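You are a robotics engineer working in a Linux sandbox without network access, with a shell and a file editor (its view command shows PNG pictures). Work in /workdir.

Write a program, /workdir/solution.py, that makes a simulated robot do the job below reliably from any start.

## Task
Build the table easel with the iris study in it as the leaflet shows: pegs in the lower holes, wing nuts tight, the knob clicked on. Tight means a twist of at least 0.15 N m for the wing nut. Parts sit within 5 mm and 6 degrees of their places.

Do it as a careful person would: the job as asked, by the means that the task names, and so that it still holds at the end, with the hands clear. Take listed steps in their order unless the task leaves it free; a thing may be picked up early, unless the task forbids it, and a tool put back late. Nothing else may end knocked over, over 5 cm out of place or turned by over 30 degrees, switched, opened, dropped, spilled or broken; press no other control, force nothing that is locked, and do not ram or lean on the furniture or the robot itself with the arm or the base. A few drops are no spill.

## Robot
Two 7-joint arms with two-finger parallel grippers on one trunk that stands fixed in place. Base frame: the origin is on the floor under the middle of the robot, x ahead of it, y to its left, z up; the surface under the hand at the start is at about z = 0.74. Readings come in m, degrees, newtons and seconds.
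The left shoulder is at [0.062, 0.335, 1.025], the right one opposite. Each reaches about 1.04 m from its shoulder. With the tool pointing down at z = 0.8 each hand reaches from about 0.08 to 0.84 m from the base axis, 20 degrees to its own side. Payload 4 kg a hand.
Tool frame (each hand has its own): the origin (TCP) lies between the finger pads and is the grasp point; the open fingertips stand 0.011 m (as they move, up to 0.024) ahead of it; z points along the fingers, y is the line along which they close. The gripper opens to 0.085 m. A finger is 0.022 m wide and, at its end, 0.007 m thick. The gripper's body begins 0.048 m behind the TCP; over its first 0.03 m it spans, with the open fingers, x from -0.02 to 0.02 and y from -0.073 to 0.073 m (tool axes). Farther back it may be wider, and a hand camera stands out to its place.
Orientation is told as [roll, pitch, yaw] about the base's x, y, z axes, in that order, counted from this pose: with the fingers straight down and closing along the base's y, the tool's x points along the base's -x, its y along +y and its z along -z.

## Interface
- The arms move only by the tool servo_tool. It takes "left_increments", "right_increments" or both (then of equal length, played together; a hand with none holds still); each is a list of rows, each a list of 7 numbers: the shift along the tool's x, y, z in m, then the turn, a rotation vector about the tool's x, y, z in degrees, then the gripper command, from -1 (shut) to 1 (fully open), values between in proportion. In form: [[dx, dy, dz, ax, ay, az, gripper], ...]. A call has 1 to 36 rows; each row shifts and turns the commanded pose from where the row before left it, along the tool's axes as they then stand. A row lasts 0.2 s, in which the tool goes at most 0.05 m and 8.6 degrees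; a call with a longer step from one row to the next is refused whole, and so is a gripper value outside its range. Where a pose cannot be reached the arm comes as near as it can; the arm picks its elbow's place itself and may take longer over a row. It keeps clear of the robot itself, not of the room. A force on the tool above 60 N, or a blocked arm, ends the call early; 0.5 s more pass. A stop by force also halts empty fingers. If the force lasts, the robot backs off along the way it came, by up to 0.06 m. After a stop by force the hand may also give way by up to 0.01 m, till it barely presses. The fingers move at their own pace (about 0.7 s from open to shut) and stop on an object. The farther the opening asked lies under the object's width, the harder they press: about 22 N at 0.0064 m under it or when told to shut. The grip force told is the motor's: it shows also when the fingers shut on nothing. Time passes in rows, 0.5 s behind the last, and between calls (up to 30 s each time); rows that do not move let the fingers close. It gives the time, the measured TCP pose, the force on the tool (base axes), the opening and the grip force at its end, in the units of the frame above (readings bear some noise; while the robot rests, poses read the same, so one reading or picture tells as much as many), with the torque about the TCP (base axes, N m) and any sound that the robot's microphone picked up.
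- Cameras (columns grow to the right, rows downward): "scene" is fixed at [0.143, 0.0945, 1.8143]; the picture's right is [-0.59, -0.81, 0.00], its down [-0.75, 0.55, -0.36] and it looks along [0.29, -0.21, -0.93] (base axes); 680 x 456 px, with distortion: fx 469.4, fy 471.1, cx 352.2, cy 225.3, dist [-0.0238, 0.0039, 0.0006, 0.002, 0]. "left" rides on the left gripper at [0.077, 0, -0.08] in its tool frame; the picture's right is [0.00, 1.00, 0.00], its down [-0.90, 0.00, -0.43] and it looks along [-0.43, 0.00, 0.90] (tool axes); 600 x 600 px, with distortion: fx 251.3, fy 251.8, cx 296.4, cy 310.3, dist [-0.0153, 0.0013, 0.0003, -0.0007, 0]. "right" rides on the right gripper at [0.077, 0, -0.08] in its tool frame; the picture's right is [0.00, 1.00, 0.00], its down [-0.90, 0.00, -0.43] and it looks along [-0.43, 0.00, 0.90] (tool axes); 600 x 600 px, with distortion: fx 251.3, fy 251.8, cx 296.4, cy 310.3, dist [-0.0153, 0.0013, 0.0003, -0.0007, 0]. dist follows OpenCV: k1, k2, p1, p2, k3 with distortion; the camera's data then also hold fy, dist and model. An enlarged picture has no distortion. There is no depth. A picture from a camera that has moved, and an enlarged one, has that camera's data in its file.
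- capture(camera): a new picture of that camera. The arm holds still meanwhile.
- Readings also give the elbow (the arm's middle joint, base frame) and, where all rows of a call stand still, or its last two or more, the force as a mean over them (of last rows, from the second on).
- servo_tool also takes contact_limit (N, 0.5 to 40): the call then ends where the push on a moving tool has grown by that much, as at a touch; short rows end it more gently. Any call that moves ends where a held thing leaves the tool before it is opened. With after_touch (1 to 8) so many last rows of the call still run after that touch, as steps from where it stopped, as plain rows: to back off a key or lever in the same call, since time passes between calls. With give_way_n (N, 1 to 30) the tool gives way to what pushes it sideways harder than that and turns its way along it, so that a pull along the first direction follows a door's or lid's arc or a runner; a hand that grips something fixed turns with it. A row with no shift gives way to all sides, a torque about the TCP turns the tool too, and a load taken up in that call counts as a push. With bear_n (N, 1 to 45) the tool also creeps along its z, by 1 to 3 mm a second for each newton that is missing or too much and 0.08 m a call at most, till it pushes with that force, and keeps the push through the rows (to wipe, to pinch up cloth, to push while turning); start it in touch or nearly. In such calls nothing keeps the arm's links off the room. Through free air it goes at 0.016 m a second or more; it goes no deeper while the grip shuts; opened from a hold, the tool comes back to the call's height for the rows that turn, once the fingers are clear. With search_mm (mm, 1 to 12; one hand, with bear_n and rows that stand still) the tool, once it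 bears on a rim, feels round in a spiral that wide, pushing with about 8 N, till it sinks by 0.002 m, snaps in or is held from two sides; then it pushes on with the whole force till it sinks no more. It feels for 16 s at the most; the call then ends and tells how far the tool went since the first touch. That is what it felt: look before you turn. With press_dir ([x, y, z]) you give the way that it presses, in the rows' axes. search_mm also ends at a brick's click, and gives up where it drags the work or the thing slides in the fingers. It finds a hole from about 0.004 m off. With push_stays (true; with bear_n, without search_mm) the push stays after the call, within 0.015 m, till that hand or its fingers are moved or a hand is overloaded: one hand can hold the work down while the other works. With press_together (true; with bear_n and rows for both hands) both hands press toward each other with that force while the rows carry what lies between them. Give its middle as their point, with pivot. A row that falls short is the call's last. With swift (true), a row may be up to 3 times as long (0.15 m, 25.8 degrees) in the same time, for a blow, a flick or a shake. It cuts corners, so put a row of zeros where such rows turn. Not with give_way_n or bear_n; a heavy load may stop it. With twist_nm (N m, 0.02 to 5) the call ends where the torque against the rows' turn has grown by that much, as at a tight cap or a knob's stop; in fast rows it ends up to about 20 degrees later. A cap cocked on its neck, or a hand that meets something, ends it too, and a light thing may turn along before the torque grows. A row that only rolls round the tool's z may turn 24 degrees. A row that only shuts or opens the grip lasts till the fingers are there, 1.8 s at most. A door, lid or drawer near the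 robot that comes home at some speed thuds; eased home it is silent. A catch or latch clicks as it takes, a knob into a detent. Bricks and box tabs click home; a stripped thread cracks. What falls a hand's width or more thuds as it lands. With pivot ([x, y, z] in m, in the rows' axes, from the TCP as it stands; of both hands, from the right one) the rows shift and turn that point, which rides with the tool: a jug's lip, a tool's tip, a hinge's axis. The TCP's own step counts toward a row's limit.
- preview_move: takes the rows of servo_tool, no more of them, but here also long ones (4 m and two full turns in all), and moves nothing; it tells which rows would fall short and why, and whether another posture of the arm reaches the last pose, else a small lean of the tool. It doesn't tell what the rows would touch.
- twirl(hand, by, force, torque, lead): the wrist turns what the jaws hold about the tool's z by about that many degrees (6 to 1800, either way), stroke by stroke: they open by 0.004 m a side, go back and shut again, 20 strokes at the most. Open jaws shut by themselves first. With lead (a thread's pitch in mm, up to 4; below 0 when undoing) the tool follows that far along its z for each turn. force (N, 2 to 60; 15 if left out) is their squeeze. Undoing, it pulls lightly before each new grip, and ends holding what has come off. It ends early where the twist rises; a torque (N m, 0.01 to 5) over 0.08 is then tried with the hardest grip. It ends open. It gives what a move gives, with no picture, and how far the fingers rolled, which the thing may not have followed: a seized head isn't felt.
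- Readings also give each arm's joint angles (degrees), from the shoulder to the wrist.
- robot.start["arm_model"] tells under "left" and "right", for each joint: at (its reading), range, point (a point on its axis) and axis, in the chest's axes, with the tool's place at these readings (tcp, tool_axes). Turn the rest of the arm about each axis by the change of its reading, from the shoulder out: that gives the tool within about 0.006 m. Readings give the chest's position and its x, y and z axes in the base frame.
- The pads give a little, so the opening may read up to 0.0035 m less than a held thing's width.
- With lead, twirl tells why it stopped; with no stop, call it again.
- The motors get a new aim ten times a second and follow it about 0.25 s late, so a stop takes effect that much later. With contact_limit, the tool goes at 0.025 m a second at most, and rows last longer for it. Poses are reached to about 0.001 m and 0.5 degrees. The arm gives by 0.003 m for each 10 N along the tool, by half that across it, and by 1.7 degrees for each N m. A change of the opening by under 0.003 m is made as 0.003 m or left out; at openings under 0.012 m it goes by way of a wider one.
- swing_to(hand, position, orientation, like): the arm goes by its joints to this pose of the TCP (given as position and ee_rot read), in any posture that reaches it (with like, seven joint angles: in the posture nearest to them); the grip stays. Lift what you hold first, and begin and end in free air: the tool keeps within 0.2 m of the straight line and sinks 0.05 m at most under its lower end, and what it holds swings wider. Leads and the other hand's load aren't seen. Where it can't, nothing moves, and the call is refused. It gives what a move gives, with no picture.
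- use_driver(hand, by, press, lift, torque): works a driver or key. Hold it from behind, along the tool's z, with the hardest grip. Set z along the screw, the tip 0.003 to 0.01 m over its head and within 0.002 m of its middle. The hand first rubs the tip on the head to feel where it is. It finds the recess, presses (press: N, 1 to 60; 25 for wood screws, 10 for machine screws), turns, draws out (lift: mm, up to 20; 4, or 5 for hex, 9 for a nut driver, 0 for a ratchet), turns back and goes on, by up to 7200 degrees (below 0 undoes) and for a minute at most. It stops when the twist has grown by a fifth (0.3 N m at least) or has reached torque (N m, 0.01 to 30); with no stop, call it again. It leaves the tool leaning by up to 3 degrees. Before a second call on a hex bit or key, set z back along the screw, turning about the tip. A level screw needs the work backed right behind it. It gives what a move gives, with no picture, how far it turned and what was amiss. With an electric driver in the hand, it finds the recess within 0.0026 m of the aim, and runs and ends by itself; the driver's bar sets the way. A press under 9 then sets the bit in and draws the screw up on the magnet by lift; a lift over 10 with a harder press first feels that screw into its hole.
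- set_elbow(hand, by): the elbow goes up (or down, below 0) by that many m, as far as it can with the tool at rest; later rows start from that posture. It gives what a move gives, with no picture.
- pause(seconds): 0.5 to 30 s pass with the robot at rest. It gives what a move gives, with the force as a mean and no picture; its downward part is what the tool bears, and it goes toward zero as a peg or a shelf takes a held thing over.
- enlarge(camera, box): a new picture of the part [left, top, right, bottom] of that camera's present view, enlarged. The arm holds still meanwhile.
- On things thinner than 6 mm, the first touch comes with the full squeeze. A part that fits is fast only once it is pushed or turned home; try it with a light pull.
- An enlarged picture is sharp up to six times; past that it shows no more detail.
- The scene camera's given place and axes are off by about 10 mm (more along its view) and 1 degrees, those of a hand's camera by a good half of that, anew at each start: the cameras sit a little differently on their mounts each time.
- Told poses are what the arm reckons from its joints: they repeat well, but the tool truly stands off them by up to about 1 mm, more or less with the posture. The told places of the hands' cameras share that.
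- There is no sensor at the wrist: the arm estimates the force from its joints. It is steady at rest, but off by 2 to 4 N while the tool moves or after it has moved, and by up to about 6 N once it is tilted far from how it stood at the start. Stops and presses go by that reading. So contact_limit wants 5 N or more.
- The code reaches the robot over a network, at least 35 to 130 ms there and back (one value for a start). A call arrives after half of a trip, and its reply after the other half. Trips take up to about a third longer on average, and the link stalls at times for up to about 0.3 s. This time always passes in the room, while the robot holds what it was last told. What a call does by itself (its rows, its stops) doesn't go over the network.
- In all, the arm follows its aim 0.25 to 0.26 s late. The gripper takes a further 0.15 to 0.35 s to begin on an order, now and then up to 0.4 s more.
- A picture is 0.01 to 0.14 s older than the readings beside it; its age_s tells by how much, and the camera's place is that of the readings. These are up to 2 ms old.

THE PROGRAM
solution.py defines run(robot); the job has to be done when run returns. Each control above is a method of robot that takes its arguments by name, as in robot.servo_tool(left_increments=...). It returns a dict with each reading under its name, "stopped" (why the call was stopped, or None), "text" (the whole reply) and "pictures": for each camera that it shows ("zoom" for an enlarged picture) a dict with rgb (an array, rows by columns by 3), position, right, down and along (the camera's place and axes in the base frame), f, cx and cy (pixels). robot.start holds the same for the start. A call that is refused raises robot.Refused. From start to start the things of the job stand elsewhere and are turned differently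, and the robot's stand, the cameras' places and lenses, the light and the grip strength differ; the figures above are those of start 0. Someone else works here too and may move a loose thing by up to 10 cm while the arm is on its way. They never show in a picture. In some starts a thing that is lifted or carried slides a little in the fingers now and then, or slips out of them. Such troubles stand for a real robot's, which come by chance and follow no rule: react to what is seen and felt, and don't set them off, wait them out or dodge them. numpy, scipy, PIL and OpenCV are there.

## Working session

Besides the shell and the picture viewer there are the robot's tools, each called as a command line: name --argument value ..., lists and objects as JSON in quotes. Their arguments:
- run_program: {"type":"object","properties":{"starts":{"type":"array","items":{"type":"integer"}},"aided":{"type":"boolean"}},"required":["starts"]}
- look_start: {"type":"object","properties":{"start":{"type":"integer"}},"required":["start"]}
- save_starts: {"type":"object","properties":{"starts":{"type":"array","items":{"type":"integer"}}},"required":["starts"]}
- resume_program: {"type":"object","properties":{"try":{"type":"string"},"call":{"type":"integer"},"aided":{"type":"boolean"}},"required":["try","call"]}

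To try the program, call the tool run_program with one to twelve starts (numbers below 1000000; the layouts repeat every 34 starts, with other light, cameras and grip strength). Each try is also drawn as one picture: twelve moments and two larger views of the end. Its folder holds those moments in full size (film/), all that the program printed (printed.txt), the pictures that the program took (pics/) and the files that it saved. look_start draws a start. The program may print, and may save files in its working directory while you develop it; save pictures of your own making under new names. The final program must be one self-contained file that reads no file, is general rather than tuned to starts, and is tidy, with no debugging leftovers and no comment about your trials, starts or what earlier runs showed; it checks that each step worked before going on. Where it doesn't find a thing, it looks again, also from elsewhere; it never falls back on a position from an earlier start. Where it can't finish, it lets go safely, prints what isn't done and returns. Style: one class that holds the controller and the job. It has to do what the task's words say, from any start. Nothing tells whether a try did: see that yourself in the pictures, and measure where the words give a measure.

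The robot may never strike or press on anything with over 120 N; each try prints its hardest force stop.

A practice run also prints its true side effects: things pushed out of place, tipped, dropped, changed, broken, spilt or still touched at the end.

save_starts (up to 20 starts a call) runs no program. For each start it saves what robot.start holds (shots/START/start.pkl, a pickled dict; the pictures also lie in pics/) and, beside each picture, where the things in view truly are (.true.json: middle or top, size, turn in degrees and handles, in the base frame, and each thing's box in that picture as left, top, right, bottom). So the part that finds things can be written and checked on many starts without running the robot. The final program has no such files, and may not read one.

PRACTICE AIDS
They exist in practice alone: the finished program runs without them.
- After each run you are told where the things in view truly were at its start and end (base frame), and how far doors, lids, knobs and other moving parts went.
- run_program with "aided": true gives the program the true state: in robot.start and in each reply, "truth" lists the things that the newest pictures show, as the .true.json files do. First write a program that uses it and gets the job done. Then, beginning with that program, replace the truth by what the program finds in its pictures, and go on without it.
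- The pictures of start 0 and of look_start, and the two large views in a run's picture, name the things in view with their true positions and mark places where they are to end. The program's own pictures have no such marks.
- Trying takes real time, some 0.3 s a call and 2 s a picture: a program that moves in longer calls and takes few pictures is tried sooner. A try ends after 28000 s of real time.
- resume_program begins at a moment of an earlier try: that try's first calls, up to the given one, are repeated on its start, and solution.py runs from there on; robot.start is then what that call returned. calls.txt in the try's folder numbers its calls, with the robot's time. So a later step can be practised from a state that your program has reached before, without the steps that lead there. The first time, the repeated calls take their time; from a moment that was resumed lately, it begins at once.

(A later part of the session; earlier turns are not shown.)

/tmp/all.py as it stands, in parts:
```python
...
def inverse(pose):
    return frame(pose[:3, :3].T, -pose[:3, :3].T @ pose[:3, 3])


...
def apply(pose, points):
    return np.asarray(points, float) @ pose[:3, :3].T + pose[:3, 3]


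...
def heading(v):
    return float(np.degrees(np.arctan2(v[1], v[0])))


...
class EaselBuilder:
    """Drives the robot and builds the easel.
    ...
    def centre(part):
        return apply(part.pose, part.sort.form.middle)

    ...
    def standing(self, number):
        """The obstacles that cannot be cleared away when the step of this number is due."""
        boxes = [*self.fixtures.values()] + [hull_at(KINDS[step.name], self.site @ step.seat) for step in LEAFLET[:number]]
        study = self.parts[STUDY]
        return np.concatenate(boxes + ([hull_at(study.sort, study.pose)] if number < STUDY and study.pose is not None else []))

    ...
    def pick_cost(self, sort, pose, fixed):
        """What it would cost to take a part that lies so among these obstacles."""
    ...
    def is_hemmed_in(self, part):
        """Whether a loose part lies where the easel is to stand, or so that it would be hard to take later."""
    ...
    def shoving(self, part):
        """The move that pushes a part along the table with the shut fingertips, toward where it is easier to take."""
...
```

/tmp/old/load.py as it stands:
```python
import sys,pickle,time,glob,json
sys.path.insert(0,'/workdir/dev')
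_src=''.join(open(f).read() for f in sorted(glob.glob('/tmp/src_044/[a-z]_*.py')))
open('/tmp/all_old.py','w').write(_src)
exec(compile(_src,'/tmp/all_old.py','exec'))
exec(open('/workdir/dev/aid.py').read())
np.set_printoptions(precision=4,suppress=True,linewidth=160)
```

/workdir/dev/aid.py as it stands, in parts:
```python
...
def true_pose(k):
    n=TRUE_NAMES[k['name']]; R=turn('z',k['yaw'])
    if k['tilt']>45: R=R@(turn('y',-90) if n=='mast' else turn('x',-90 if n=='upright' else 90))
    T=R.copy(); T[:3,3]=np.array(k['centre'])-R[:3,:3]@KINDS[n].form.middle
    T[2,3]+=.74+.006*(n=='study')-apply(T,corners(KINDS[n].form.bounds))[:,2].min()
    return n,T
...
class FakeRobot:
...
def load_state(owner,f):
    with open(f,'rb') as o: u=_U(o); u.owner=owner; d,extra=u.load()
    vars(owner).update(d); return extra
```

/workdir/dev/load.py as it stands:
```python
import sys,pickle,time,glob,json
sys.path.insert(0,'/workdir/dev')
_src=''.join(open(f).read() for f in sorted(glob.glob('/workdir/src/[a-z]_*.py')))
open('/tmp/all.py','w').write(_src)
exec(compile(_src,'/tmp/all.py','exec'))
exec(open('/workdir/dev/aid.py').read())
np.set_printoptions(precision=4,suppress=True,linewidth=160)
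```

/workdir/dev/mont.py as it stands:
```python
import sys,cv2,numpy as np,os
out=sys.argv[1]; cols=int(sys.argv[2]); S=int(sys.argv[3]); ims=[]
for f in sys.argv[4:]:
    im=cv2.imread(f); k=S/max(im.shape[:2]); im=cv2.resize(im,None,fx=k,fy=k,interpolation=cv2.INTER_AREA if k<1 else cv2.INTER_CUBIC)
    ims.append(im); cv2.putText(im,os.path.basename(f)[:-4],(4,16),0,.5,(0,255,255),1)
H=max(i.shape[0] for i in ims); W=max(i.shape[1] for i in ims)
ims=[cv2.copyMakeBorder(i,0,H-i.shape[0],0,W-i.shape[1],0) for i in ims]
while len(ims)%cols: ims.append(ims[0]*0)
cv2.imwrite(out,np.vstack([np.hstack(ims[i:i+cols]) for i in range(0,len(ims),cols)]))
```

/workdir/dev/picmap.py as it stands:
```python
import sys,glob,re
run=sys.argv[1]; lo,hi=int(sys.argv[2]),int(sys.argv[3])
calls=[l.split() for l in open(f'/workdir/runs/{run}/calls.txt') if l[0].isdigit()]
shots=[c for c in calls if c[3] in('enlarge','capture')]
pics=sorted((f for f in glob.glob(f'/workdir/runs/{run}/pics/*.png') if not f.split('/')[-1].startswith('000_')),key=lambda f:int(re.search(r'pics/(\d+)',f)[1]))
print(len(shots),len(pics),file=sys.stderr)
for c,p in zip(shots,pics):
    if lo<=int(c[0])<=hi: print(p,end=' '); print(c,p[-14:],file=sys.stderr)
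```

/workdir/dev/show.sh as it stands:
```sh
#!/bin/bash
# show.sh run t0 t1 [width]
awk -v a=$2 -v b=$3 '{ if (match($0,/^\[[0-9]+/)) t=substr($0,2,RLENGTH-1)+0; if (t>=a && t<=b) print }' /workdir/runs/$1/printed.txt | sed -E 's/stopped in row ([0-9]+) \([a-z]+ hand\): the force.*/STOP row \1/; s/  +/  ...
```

```bash
cd /workdir; sed -n 470,660p src/s_handle.py
```

```text
        self.done -= 1

    def seat(self, move):
        hand, part = move.hand, move.part
        self.approach(move)
        (self.sink if part.name == 'mast' else self.insert)(move)
        self.let_go(hand, move.exit)
        self.enter(part)
        view = self.picture(hand, apply(part.pose, corners(part.sort.form.bounds + (-0.03, 0.03))))
        if not self.is_seated([view, *self.side_views(move)]):
            raise Trouble(f'the {part.name} is not seen in its seat')

    def is_seated(self, views):
        """Measures the easel in the views; tells whether nothing speaks against its last part being in its seat."""
        part, step = self.built()[-1], LEAFLET[self.done - 1]
        for least in (0.4, 0.65):
            result = self.adjust(views, self.easel_groups(), 0.003)
            count, share = result.seen[id(part)]
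            if share > least if count >= 12 else least < 0.5:
                self.accept(result)
                if np.linalg.norm((part.pose - self.site @ step.seat)[:2, 3]) < 0.005:
                    return True
            if part.name != 'nut':
                part.pose = self.site @ step.seat
        return False

    # ------------------------------------------------------------ making fast

    def see_from_above(self, hand, part):
        """Measures the easel and a part on its top; returns the part's height in the easel."""
        view = self.picture(hand, apply(part.pose, corners(block(70, 70, (-20, 30)))))
        self.find_easel(view, part.pose[:3, 3])
        for heights, angles in (((0,), (-30, -15, 15, 30)), ((-3, 0, 3), range(0, 180, 15))):
            starts = [shift(z=z * MM) @ turn('z', angle) for z in heights for angle in (angles if part.name == 'nut' else (0,))]
            share = self.refit([view], [part], part.pose, (0.7, 0.7, 1.5, 0, 0, 8), starts, 0.002).share
            if share > 0.45:
                break
        if share < 0.33:
            self.strike_off(part)
            raise Trouble(f'the {part.name} is not seen in its seat')
        return (inverse(self.site) @ part.pose)[2, 3]

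    def tighten(self, nut):
        """Turns a wing nut down with the pads as paddles, half a turn a stroke, till the twist is well over what is asked."""
        def spot():
            return np.array([*nut.pose[:2, 3], self.site[2, 3] + PADDLE_HEIGHT])

        def centred():
            """The pose straight over the nut, with the tool's heading as it is."""
            return shift(*spot()) @ turn('z', heading(-hand.aim[:3, 0])) @ frame(FINGERS_DOWN) @ shift(0, 0, -fingertip(0.01))

        wings = heading(nut.pose[:3, 0])
        stand = self.from_above(spot(), (wings, wings + 180), self.obstacles(nut), CLEAR_OF_WINGS, (-140, 45))
        if stand is None:
            raise Trouble('the nut is out of reach from above')
        hand = stand.hand
        self.bring(hand, moved(stand.pose, 0.025 * UP), stand.joints)
        self.set_jaws(hand, CLEAR_OF_WINGS)
        self.see_from_above(hand, nut)
        hand.escape = [hand.aim]
        self.run_through(hand, [moved(centred(), 0.018 * UP)])
        if self.push(hand, centred()) > 0.003:
            raise Trouble('the fingers met something beside the nut')
        self.set_jaws(hand, PADDLE_OPENING)
        strokes, wary, squeeze, turned = 0, 0, 0.0, max(90 + self.joints(hand)[6] * hand.arm.signs[6], 0)
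        for _ in range(120):
            if turned > (230 if wary else 170):
                strokes, turned = strokes + 1, turned - 180
                nut.pose = (shift(*nut.pose[:2, 3], max(nut.pose[2, 3] - 0.0005, self.site[2, 3] + TIGHT_HEIGHT))
                            @ turn('z', heading(hand.aim[:3, 0]) + 32))
                back = [(0, CLEAR_OF_WINGS)] + [(-22.5, CLEAR_OF_WINGS)] * 8
                if strokes % 4 == 1:
                    self.twist(hand, back)
                    self.see_from_above(hand, nut)
                    self.run_through(hand, [moved(centred(), 0.003 * UP), centred()])
                    back = []
                self.twist(hand, back + [(0, PADDLE_OPENING)])
            if self.reading(hand, 'opening') > 0.028:
                turned += self.twist(hand, [(0, CLEAR_OF_WINGS)] + [(23, CLEAR_OF_WINGS)] * 3 + [(0, PADDLE_OPENING)])[0]
                continue
            if wary:
                angle, stopped = self.twist(hand, [(5, PADDLE_OPENING), (0, PADDLE_OPENING)])
            else:
                rows = int((180 - turned) / 20.5) + 1
                angle, stopped = self.twist(hand, [((180 - turned) / rows, PADDLE_OPENING)] * rows, twist_nm=0.25)
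            squeeze, turned = self.reading(hand, 'gripper_force'), turned + angle
            if squeeze > TIGHT_SQUEEZE or strokes > 20:
                break
            if stopped:
                self.follow(hand, [centred()])
            wary = 4 if stopped or squeeze > 1.6 else max(wary - 1, 0)
        nut.pose = shift(*nut.pose[:2, 3], self.site[2, 3] + TIGHT_HEIGHT) @ turn('z', heading(hand.aim[:3, 0]) + 38)
        self.set_jaws(hand, CLEAR_OF_WINGS)
        self.run_through(hand, straight(hand.aim, moved(hand.aim, 0.03 * UP), 0.01))
        hand.escape = []
        if self.see_from_above(hand, nut) > TIGHT_HEIGHT + 0.002 or squeeze <= TIGHT_SQUEEZE:
            raise Trouble('the nut is not tight yet')
        nut.fast = True

    def peg_pusher(self, number, dip, around):
        """The best hand, opening, posture and way (in the easel's frame) for one fingertip to reach a peg's end."""
        end = apply(LEAFLET[number].seat, (0, -0.0035, 0.02))
        turns = np.array([turn('z', 90 + yaw) @ turn('y', 90 + pitch) @ turn('z', roll) for yaw, pitch, roll
                          in itertools.product(range(-75, 76, 15), range(5, 46, 10), range(0, 360, 30))])
        near = np.concatenate([placed(KINDS[step.name].form.body, step.seat @ shift(z=-0.002 * (step.name == 'ledge')))[0]
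                               for step in LEAFLET if step is not LEAFLET[number]])
        best = Record(cost=np.inf)
        for opening in (0.0, 0.036, 0.06, WIDE_OPEN):
            boxes, tools = hand_boxes(opening), turns.copy()
            pad = corners(boxes[0]) @ tools[:, :3, :3].swapaxes(1, 2)
            foremost = pad[..., 1:2] > pad[..., 1:2].max(1, keepdims=True) - 0.0005
            tools[:, :3, 3] = end - (pad * foremost).sum(1) / foremost.sum(1)
            ways = np.array([shift(*offset) @ tools for offset in np.array([(0, -55, 10), (0, -15, -dip), PEG_PAST]) * MM])
            gap = np.full(len(tools), 0.005)
            for k in (2, 1, 0):
                gap = np.min([gap, clearance(placed(boxes, ways[k]), near, 0.005), lowest(placed(boxes, ways[k])) - 0.005,
                              clearance(placed(boxes, self.site @ ways[k]), around) - 0.005], 0)
                ways, gap = ways[:, gap > 0.001], gap[gap > 0.001]
            for hand in self.hands if len(gap) else ():
                first, last = (postures(hand.arm, self.site @ ways[k]) for k in (0, -1))
                cost = np.max([strain(hand.arm, q) + 99 * ~(np.abs(q - first).max(2) < 45) for q in (first, last)], 0)
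                cost += np.abs(np.nan_to_num(first) - self.joints(hand)).max(2) / 200 + (0.006 / gap)[:, None]
                for i, k in zip(*np.unravel_index(np.argsort(cost, None)[:40], cost.shape)):
                    links = link_boxes(hand.arm, np.nan_to_num([first[i, k], last[i, k]]))[:, 1:]
                    if (cost[i, k] < min(best.cost, 50) and clearance(links, around).min() > 0.02
                            and lowest(links).min() > self.height + 0.02):
                        best = Record(cost=cost[i, k], hand=hand, opening=opening, way=ways[:, i], joints=first[i, k])
        return best if np.isfinite(best.cost) else None

    def push_home(self, peg):
        """Pushes a peg back that has crept out under the ledge; once it is home, the easel gives way."""
        others = np.concatenate([*self.fixtures.values()] + [hull_at(part.sort, part.pose) for part in self.loose()])
        stand = first_of(self.peg_pusher(self.number(peg), dip, others) for dip in PEG_DIPS)
        if stand is None:
            print('A peg is out of reach under the ledge and is left as it was put in.')
            peg.fast = True
            return
        hand, seat = stand.hand, LEAFLET[self.number(peg)].seat
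        hand.opening = stand.opening
        self.bring(hand, self.site @ stand.way[0], stand.joints)
        around = apply(self.site @ shift(*seat[:3, 3]), corners(block(120, 100, 120)))
        self.find_easel(self.picture(hand, around), self.site[:3, 3])
        way = self.site @ stand.way
        hand.escape = [way[1], way[0]]
        self.run_through(hand, straight(hand.aim, way[0], 0.01) + straight(way[0], way[1], 0.01))
        self.go(hand, way[2], 0.003, contact_limit=2 * TOUCH)
        pushed = self.tool(hand)
        self.run_through(hand, straight(hand.aim, way[1], 0.005) + straight(way[1], way[0], 0.02))
        hand.escape = []
        self.find_easel(self.picture(hand, around), apply(self.site, (-0.6 * seat[0, 3], 0, 0)))
        short = (stand.way[2] - inverse(self.site) @ pushed)[1, 3] - PEG_PAST[1] * MM
        if short > 0.002:
            for each in self.parts[PEGS]:
                each.fast = False
            raise Trouble('the peg is not home')
        peg.fast = True

    def click_on(self, knob):
        """Presses the knob down with the shut fingertips till it clicks."""
        def spot():
            return apply(knob.pose, (0, 0, knob.sort.form.bounds[2, 1]))

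        stand = self.from_above(spot(), range(0, 360, 15), self.obstacles(knob), 0.0)
        if stand is None:
            raise Trouble('the knob is out of reach from above')
        hand, planned = stand.hand, spot()
        self.bring(hand, moved(stand.pose, 0.025 * UP), stand.joints)
        self.see_from_above(hand, knob)
        self.set_jaws(hand, 0.0)
        pose, hand.escape = moved(stand.pose, spot() - planned), [hand.aim]
        self.run_through(hand, [moved(pose, height * UP) for height in (0.02, 0.012, 0.005)])
        self.push(hand, moved(pose, -0.002 * UP))
        for _ in range(14):
            if self.clicked or self.reading(hand, 'force')[2] > 32:
                break
            self.run_through(hand, [moved(hand.aim, -0.0015 * UP)] * 3)
        pressed = self.reading(hand, 'force')[2] > 32
        self.run_through(hand, straight(hand.aim, hand.escape[0], 0.01))
        hand.escape = []
        self.set_jaws(hand, CLEAR_OF_WINGS)
        self.see_from_above(hand, knob)
        if not self.clicked and not pressed:
            raise Trouble('the knob has not clicked')
        knob.fast = True
```

```bash
cd /workdir; dev/show.sh 048_start64 75 240 220 | grep -v "swing\|OFF" | grep -v "\[\] cpu" | sed -n '1,4p;14,40p' | cut -c1-220; grep -n "detect" runs/048_start64/printed.txt | sed -n 1,40p | grep -v "\[\] cpu" | cut -c1-200
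```

```text
[81 #28] ['bring', 'travel', 'run_through'] F [1.9 -2. 1.4] stopped in row 5 (right hand): the held thing left the tool; the comma [] []
[83 #29] LOSE foot feel_load
With 0 parts in place: the foot slipped out of the fingers.
[140 #64] PLAN 0 ledge right stage 6.26 w 41 (0.878,-0.138,0.776) tilt 30 dir 35 camup 0.5 | (0.848,-0.292,0.776) tilt 30 dir 30 camup 0.5 cpu 0.51
[204 #105] hold True 264 0.89 slid [-0.3 -0.29 -0.3 ] [0.15 -0. 0.06] true [0.93 0.23 0.25]
[206 #107] ['push', 'push'] F [-0.1 -1.5 -4.7] STOP row 3
[208 #108] ['push', 'push'] F [0.9 -0.3 -3.9] STOP row 3
[209 #109] ['push', 'push'] F [0.3 -0.5 -4.6] STOP row 2
[209 #109] push lay left 22.3 F [0.3 -0.5 -4.6]
[212 #112] look sole mark 0.44 True share 0.42 scores [-24, -20, -38, -6, 5, 7] up [0. 0. 1.] moved [-1.81 0.03] 1.22 true [3.27 1.08 20. ]
[212 #112] LOSE sole disbelieve
With 0 parts in place: the sole is not where it was.
[212 #113] detect left 0.72 [('foot', [0.662, 0.18, 0.755])] cpu 1.6
2:[36 #20]   detect left 0.7 [('sole', [0.707, 0.084, 0.754]), ('foot', [0.57, 0.171, 0.766]), ('upright', [0.557, 0.245, 0.749]), ('peg', [0.573, -0.014, 0.747]), ('peg', [0.625, 0.019, 0.747]), ('nu
13:[36 #20]   detect scene 0.75 [('sole', [0.702, 0.085, 0.754]), ('foot', [0.563, 0.175, 0.766]), ('foot', [0.778, -0.05, 0.766]), ('upright', [0.549, 0.251, 0.749]), ('peg', [0.564, -0.014, 0.747]),
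14:[36 #20]   detect scene 0.75 [('upright', [0.889, -0.044, 0.749]), ('ledge', [0.916, -0.202, 0.748]), ('rail', [0.716, -0.211, 0.746]), ('knob', [0.335, 0.157, 0.748])] cpu 3.05
77:[212 #113]   detect left 0.72 [('foot', [0.662, 0.18, 0.755])] cpu 1.6
```

```bash
cd /workdir; python3 dev/picmap.py 048_start64 29 64 2>&1 | tr ' ' '\n' | grep -c png; F=$(python3 dev/picmap.py 048_start64 29 40 2>/dev/null); echo $F; python3 dev/mont.py /tmp/m.png 3 600 $F
```

```text
40
/workdir/runs/048_start64/pics/036_right.png /workdir/runs/048_start64/pics/039_zoom.png /workdir/runs/048_start64/pics/041_zoom.png /workdir/runs/048_start64/pics/047_zoom.png /workdir/runs/048_start64/pics/049_zoom.png
```

View /tmp/m.png

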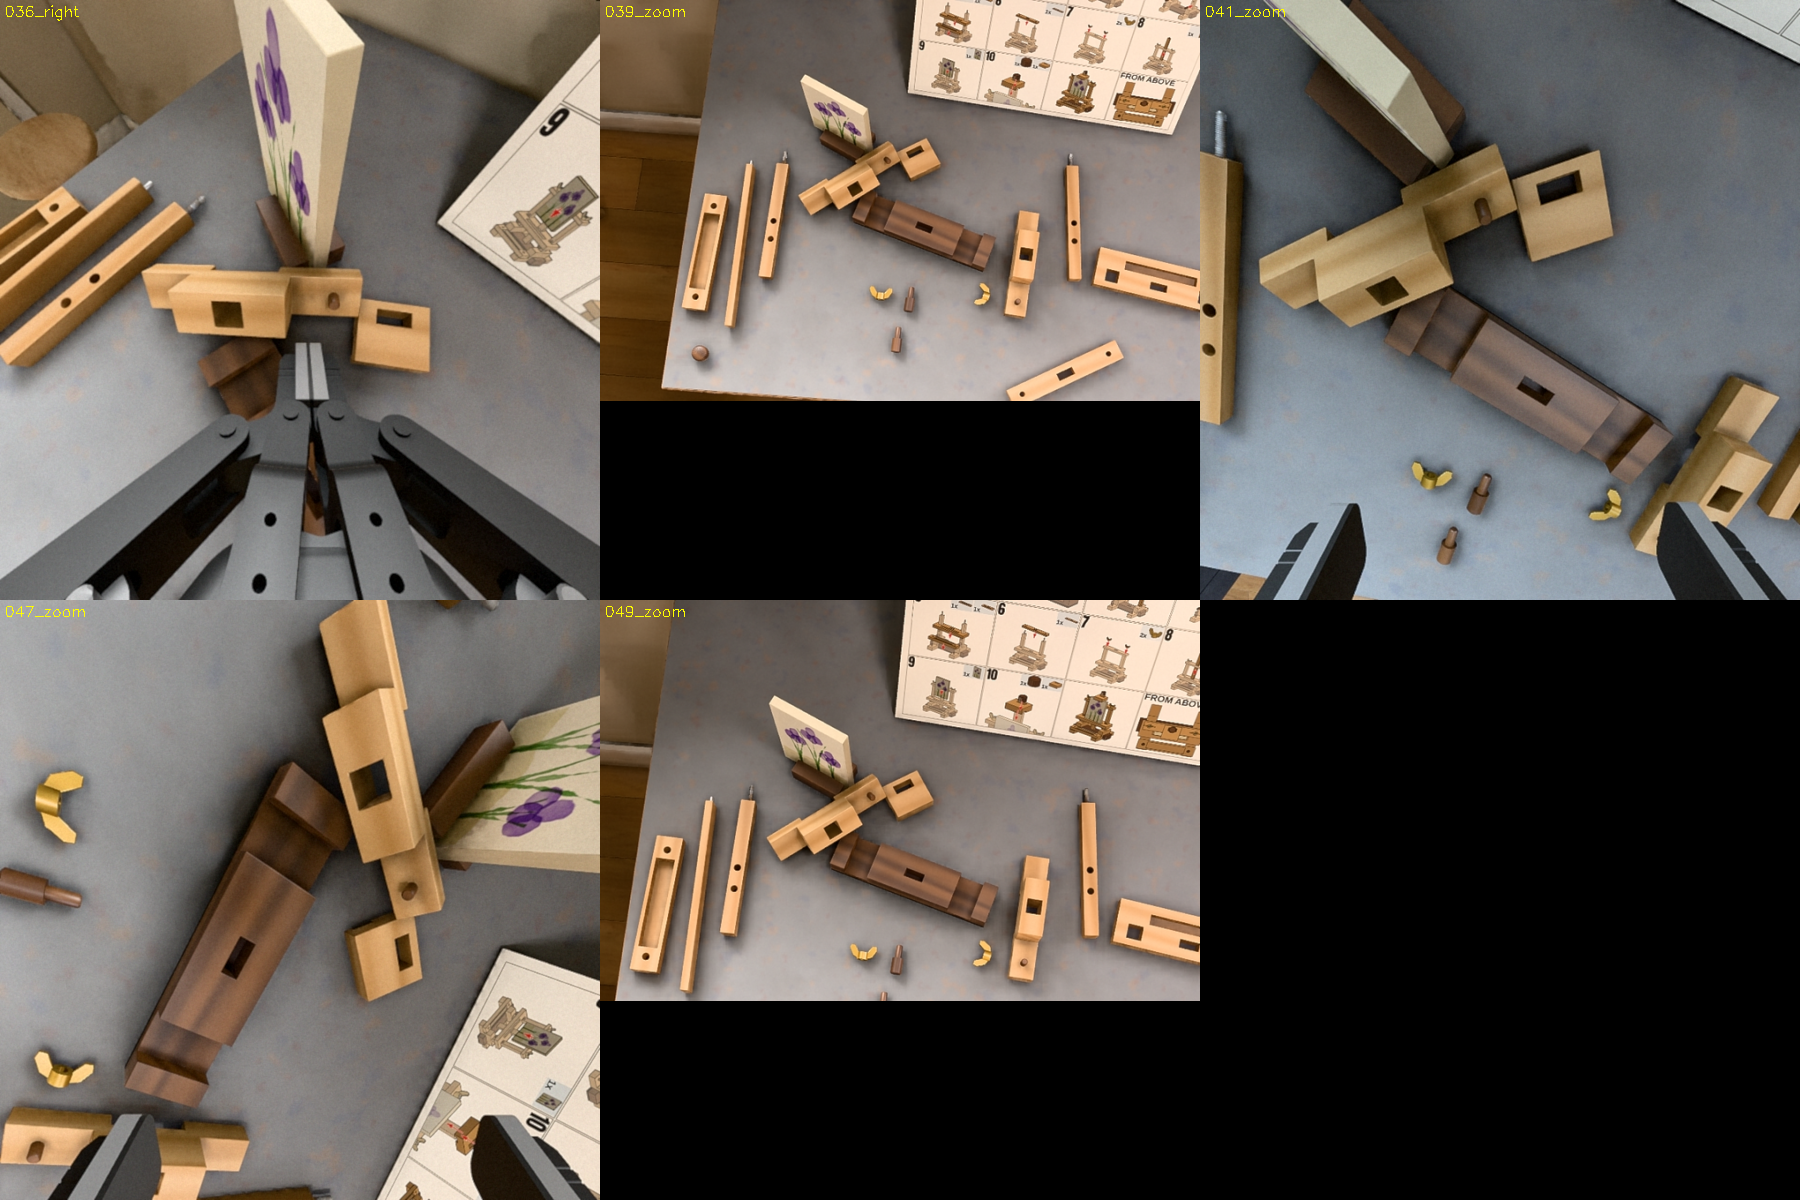

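```bash
cd /workdir; grep -n "^With\|PLAN 11\|PLAN shove\|look nut\|detect.*nut\|hold .*" runs/048_start68/printed.txt | awk -F'[][]' '{print}' | tail -42 | sed -E 's/  +/ /g' | cut -c1-215
```

```text
318:[779 #447] look nut mark 0.92 True share 0.88 scores [26, 25, -9, 47, 28, 7] up [0. 1. 0.] moved [ 4.4 -1.14] 0.02 true [-0.21 -1.05 -0.5 ]
319:[779 #447] PLAN 11 nut left stage 1.13 w 34 (0.336,0.037,0.764) tilt 0 dir -149 camup 0.0 | (0.346,0.043,0.764) tilt 58 dir -150 camup 0.8 cpu 0.08
320:[782 #449] look nut mark 0.93 True share 0.91 scores [52, -4] up [ 0. 1. -0.] moved [-0.06 -0.36] 0.14 true [-0.13 -0.7 -0.5 ]
322:With 11 parts in place: the nut has tipped in the fingers.
323:[796 #458] hold True 74 0.47 slid [-8.58 0.26 8.51] [ 0.02 -11.23 -0.18] true [-3.32 -3. 3.25]
327:[805 #464] look nut mark 0.05 True share 0.08 scores [-41, -41, -34, -43, -44, -39] up [ 0. 1. -0.] moved [2.4 0.67] 0.5 true [30.84 6.8 -0.5 ]
329:With 11 parts in place: the nut is not where it was.
331:[809 #467] detect scene 0.72 [('nut', [0.374, 0.051, 0.746])] cpu 0.5
332:[809 #467] PLAN 11 nut left stage 5.94 w 34 (0.380,0.053,0.766) tilt 30 dir -164 camup 0.5 | (0.335,0.041,0.768) tilt 1 dir -10 camup -0.0 cpu 0.13
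333:[813 #469] look nut mark 0.69 True share 0.69 scores [25, 26, -15, -6, 27, -4] up [ 0. 0.86 -0.52] moved [ 0.24 -0.11] 0.34 true [-0.09 -1.12 0.3 ]
335:[823 #476] hold True 216 0.79 slid [ 0.51 0.27 -0.73] [ 0.15 -8.22 -2.69] true [ 0.22 -1.16 -0.14]
338:[829 #481] look nut mark 0.93 True share 0.89 scores [54, -12] up [0. 1. 0.] moved [-0.93 -1.77] 0.38 true [ 0.82 -0.73 -0.5 ]
339:[829 #481] PLAN 11 nut left stage 2.24 w 34 (0.344,0.038,0.764) tilt 0 dir -2 camup 0.0 | (0.346,0.043,0.764) tilt 58 dir -150 camup 0.8 cpu 0.07
340:[836 #483] look nut mark 0.91 True share 0.85 scores [49, 1] up [0. 1. 0.] moved [-0.57 -0.06] 0.41 true [ 1.37 -0.74 -0.5 ]
345:With 11 parts in place: the nut did not come between the fingers.
348:[849 #491] detect left 0.72 [('nut', [0.302, 0.036, 0.746])] cpu 0.5
349:[849 #491] PLAN 11 nut right stage 4.06 w 34 (0.294,0.038,0.766) tilt 30 dir -14 camup 0.5 | (0.346,0.043,0.768) tilt 28 dir -150 camup -0.5 cpu 0.08
353:[869 #497] look nut mark 0.9 True share 0.83 scores [47, -4] up [0. 1. 0.] moved [0.39 2.99] 14.17 true [ 0.17 -0.65 -0.5 ]
356:With 11 parts in place: the nut has tipped in the fingers.
357:[883 #507] hold False 25 0.16 slid [0. 0. 0.] [0. 0. 0.] true [ 3.7 5.71 -13.35]
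361:[891 #513] look nut mark 0.0 False share 0.51 scores [-16, -15, -20, -7, -14, 9] up [-0. 0.86 -0.52] moved [ 0.44 -0. ] 18.14 true [0.99 0.09 0.3 ]
362:[891 #513] PLAN 11 nut left stage 5.29 w 34 (0.289,0.040,0.766) tilt 15 dir 168 camup 0.3 | (0.344,0.042,0.768) tilt 46 dir -150 camup 0.7 cpu 0.1
363:[901 #516] look nut mark 0.84 True share 0.78 scores [41, 41, 41, 3, -24, 20] up [-0. 0.86 -0.52] moved [0.36 0.17] 6.35 true [ 0.4 -0.9 0.3]
365:[911 #523] hold True 167 0.79 slid [-1.94 0.21 0.05] [-0.03 2.16 0.03] true [-1.12 -0.71 1.23]
366:[917 #528] look nut mark 0.8 True share 0.7 scores [27, 27, -20, 28, 27, 7] up [0. 1. 0.] moved [ 0.42 -0.94] 0.97 true [-0.46 -1.59 -0.5 ]
367:[917 #528] PLAN 11 nut left stage 1.11 w 34 (0.337,0.036,0.764) tilt 0 dir -155 camup 0.0 | (0.346,0.043,0.764) tilt 58 dir -150 camup 0.8 cpu 0.08
368:[920 #530] look nut mark 0.93 True share 0.9 scores [51, 1] up [-0. 1. -0.] moved [-0.03 -0.16] 0.98 true [-0.36 -1.57 -0.5 ]
372:With 11 parts in place: the nut slipped out of the fingers.
374:[935 #540] detect scene 0.72 [('nut', [0.392, -0.001, 0.746])] cpu 0.49
376:With 11 parts in place: there is no way to bring the nut to its seat.
377:[935 #541] detect scene 0.72 [('nut', [0.392, -0.001, 0.746])] cpu 0.46
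379:With 11 parts in place: there is no way to bring the nut to its seat.
382:[961 #547] detect left 0.72 [('nut', [0.392, -0.001, 0.746])] cpu 0.54
384:With 11 parts in place: there is no way to bring the nut to its seat.
410:With 11 parts in place: the nut is not to be found.
443:[1084 #605] detect scene 0.72 [('nut', [0.392, -0.001, 0.746]), ('mast', [0.487, 0.136, 0.752]), ('study', [0.635, -0.02, 0.819]), ('clamp', [0.559, 0.021, 0.749]), ('knob', [0.42, -0.213, 0.748])] cpu 6.56
445:With 11 parts in place: there is no way to bring the nut to its seat.
446:[1084 #606] detect scene 0.72 [('nut', [0.392, -0.001, 0.746])] cpu 0.48
448:With 11 parts in place: there is no way to bring the nut to its seat.
450:[1116 #611] detect left 0.72 [('nut', [0.392, -0.001, 0.746])] cpu 0.64
452:With 11 parts in place: there is no way to bring the nut to its seat.
478:With 11 parts in place: the nut is not to be found.
```

```bash
cd /workdir; n=$(grep -n "PLAN 13" runs/048_start71/printed.txt | head -1 | cut -d: -f1); sed -n "$n,+45p" runs/048_start71/printed.txt | grep -v "swing\|verify\|TRUE" | sed -E 's/  +/ /g' | cut -c1-215
```

```text
[1685 #952] PLAN 13 study left seat 1.35 w 12 (0.605,0.141,0.899) tilt 15 dir -59 camup 0.3 | (0.490,0.057,0.975) tilt 15 dir -66 camup 0.3 cpu 0.33
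[1703 #958] look study mark 0.98 True share 1.0 scores [0, 0] up [-0. 0. 1.] moved [-0.04 0.16] 0.06 true [-0.15 -0.09 -0.5 ]
[1714 #965] hold True 146 0.87 slid [-1.58 -0.03 7.51] [-0.03 -0.66 0.1 ] true [-1.85 3.49 3.39]
[1714 #965] easel 703 0.79 [-0.51 -0.4 -0.11 -2.5 ]
[1718 #968] meas approach off [ 4.05 0.17 18.83] [-0.06 -1.24 0.11] part [142. 0.97] mates [90. 1.] F [-1.5 1.8 -0.3]
[1718 #968] insight [ 0. 28.49]
[1721 #971] meas peek off [-145.16 -39.38 33.72] [ 0.21 1.42 -0.04] part [42. 0.48] mates [364. 0.89] F [-2.3 3.4 0.8]
[1724 #973] meas peek off [-142.9 -39.89 33.35] [ 0.44 1.36 -0.07] part [45. 0.98] mates [362. 0.92] F [-1.1 0.8 0.3]
[1728 #976] meas insert off [ 0.27 0.08 17.95] [ 0.16 -0.23 -0. ] part [142. 0.96] mates [89. 1.] F [0.3 0.3 0.6]
[1732 #979] drive study offset [0. 0.] is [0.21 0.47] aim-tool [ 0.15 -0.07] true [-4.27 0.47]
[1734 #980] call servo_tool ['push', 'push'] F [0.5 0.1 2.6] stopped in row 5 (left hand): the force on the tool changed by as much [] []
[1735 #981] call servo_tool ['push', 'push'] F [-0.3 1. 2. ] stopped in row 2 (left hand): the force on the tool changed by as much [] []
[1735 #981] push drive left 7.51 F [-0.3 1. 2. ]
[1736 #983] meas drive off [ 0.46 0.34 10.49] [ 0.12 -0.09 -0.06] part [142. 0.91] mates [89. 1.] F [-0.2 2. 1.5]
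[1736 #983] caught [0.51 0.6 ] 5.58
[1739 #985] drive study offset [-0.1 -0.1] is [0.04 0.33] aim-tool [ 0.19 -0.07] true [-4.47 -0.34]
[1740 #986] call servo_tool ['push', 'push'] F [ 0.1 -0.1 2.2] stopped in row 4 (left hand): the force on the tool changed by as much [] []
[1741 #987] call servo_tool ['push', 'push'] F [1.9 0.1 0.1] stopped in row 2 (left hand): the force on the tool changed by as much [] []
[1741 #987] push drive left 7.12 F [1.9 0.1 0.1]
[1741 #988] meas drive off [-0.35 0.23 4.92] [ 0.09 0.44 -0.02] part [142. 0.87] mates [89. 1.] F [1.9 0.1 0.1]
[1745 #991] seated False study [91. 0.34] [0. 0. 0.] [0. 0. 0.] true [0.69 2.35 4.38]
With 14 parts in place: the study is not seen in its seat.
[1745 #991] REVIEW
[1752 #996] easel 1585 0.71 [ 0.03 -0.04 -0.05 -3.12 0.57 -0.5 -0.16 -0.27 -2.34 0.47]
[1752 #996] seated False study [208. 0.23] [0. 0. 0.] [0. 0. 0.] true [0.59 1.96 4.55]
[1752 #996] LOSE study strike_off
[1752 #996] PUSHER 8 ('right', 0.036, 5.4, '(0.511,-0.057,0.832) tilt 75 dir 68 camup -0.0') cpu 0.25
[1774 #1000] easel 729 0.74 [-4.26 -0.26 -0.64 -1.03]
[1780 #1004] easel 732 0.73 [-0.04 -0.16 0.3 -1.44]
[1780 #1004] pushed; easel moved [ 0.68 -0.65 -0.33] 0.14
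[1780 #1004] PUSHER 8 None cpu 0.24
[1780 #1004] PUSHER 6 ('right', 0.085, 5.1, '(0.463,0.089,0.852) tilt 75 dir 68 camup -0.0') cpu 0.26
```

```bash
cd /workdir; python3 dev/mont.py /tmp/m.png 3 600 runs/048_start71/f0965* runs/048_start71/f0973* runs/048_start71/f0983* runs/048_start71/f0988* runs/048_start71/f0991* runs/048_start71/f0996_seated_study.jpg; ls runs/048_start71/f09[6-9]*
```

```text
runs/048_start71/f0965_easel.jpg
runs/048_start71/f0965_hold_study.jpg
runs/048_start71/f0968_meas_study.jpg
runs/048_start71/f0971_meas_study.jpg
runs/048_start71/f0973_meas_study.jpg
runs/048_start71/f0976_meas_study.jpg
runs/048_start71/f0983_meas_study.jpg
runs/048_start71/f0988_meas_study.jpg
runs/048_start71/f0991_seated_study.jpg
runs/048_start71/f0996_easel.jpg
runs/048_start71/f0996_easel1.jpg
runs/048_start71/f0996_seated_study.jpg
runs/048_start71/f0996_seated_study1.jpg
```

View /tmp/m.png

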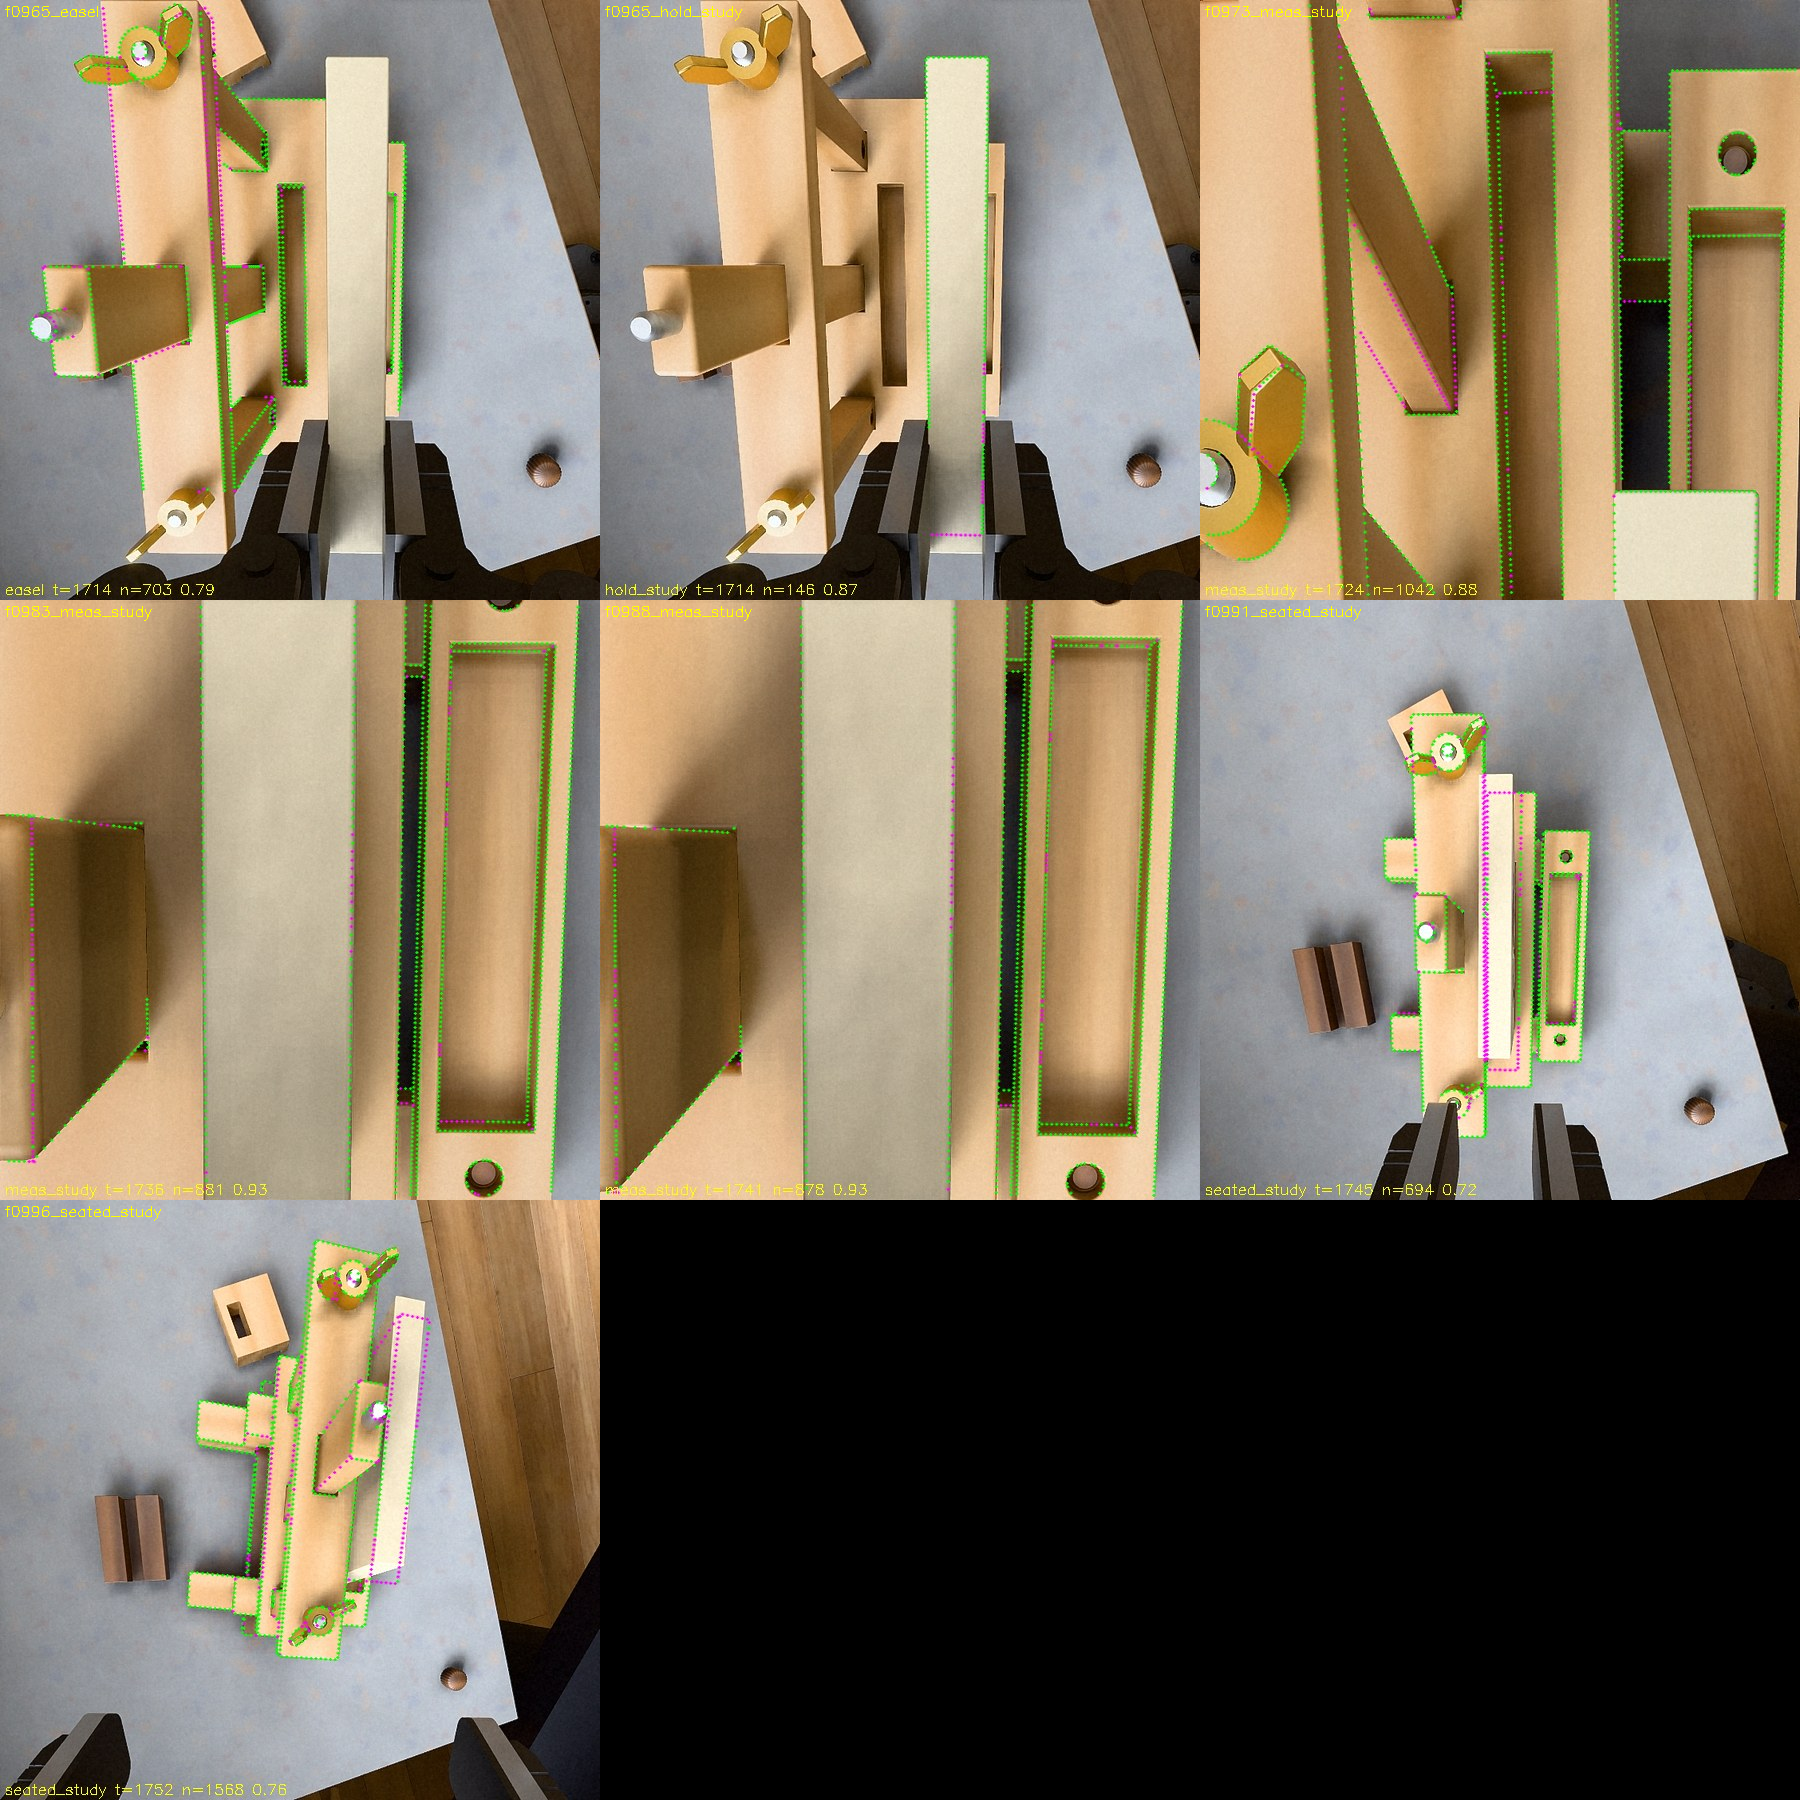

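```bash
cd /workdir; cat dev/nutstat.py; ls runs/048_start68/state5* runs/048_start68/state6*; cat > /tmp/t68.py <<'E'
exec(open('dev/load.py').read())
b=EaselBuilder(FakeRobot(0)); load_state(b,'runs/048_start68/state538.pkl')
print(b.done,[(p.name,p.pose is not None,p.shoves,p.layings) for p in b.parts[b.done:]])
p=[p for p in b.parts[b.done:] if p.name=='nut'][0]
k=dict(name='wing nut',centre=[.392,-.001,.746],yaw=32,tilt=90)
p.pose=true_pose(k)[1]; b.ghosts=[]
print('in site',apply(inverse(b.site),b.centre(p)),heading(b.site[:3,0]))
print(b.pick_cost(p.sort,p.pose,b.standing(b.done)),b.is_hemmed_in(p))
t=time.time(); m=b.shoving(p); print(m and m.cost,time.time()-t)
E
python3 /tmp/t68.py; F=$(python3 dev/picmap.py 048_start68 529 548 2>/dev/null); python3 dev/mont.py /tmp/m.png 4 450 $F
```

```text
import re,glob,sys,collections
S=collections.defaultdict(list)
for f in sorted(glob.glob('runs/0[2-9]*/printed.txt')):
    if f[5:8]<sys.argv[1]: continue
    L=open(f).read().split('\n')
    for i,l in enumerate(L):
        m=re.search(r'PLAN \d+ nut (\w+) stage \S+ w (\d+) \((\S+?),(\S+?),.*? tilt (\d+).*\| .* tilt (\d+)',l)
        if not m: continue
        up=None; out='?'; held=False; after=None
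        for k in L[i+1:i+25]:
            if 'PLAN' in k: break
            u=re.search(r'look nut .*up \[(.*?)\]',k)
            if u:
                v=[abs(round(float(x),1)) for x in u.group(1).split()]; v={0:'side',.5:'pitch',1:'stand'}.get(v[2],v)
                if up is None: up=v
                elif after is None: after=v
            if k.startswith('With'): out=k.split(':')[1][9:22]; break
            if 'hold ' in k: held=True
        else: pass
        if out=='?': out='ok'
        S[(up,int(m.group(2)),int(m.group(5)))].append(f"{out}>{m.group(6)}:{after}" if out=='ok' else out.upper()+f[5:8]+f.split('start')[1][:2])
for k in sorted(S,key=str): print(k,len(S[k]),dict(collections.Counter(S[k])))
runs/048_start68/state50.pkl
runs/048_start68/state513.pkl
runs/048_start68/state528.pkl
runs/048_start68/state537.pkl
runs/048_start68/state54.pkl
runs/048_start68/state540.pkl
runs/048_start68/state541.pkl
runs/048_start68/state547.pkl
runs/048_start68/state588.pkl
runs/048_start68/state596.pkl
runs/048_start68/state602.pkl
runs/048_start68/state605.pkl
runs/048_start68/state606.pkl
runs/048_start68/state611.pkl
runs/048_start68/state646.pklTraceback (most recent call last):
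  File "/tmp/t68.py", line 2, in <module>
    b=EaselBuilder(FakeRobot(0)); load_state(b,'runs/048_start68/state538.pkl')
                                  ~~~~~~~~~~^^^^^^^^^^^^^^^^^^^^^^^^^^^^^^^^^^^
  File "<string>", line 50, in load_state
FileNotFoundError: [Errno 2] No such file or directory: 'runs/048_start68/state538.pkl'
```

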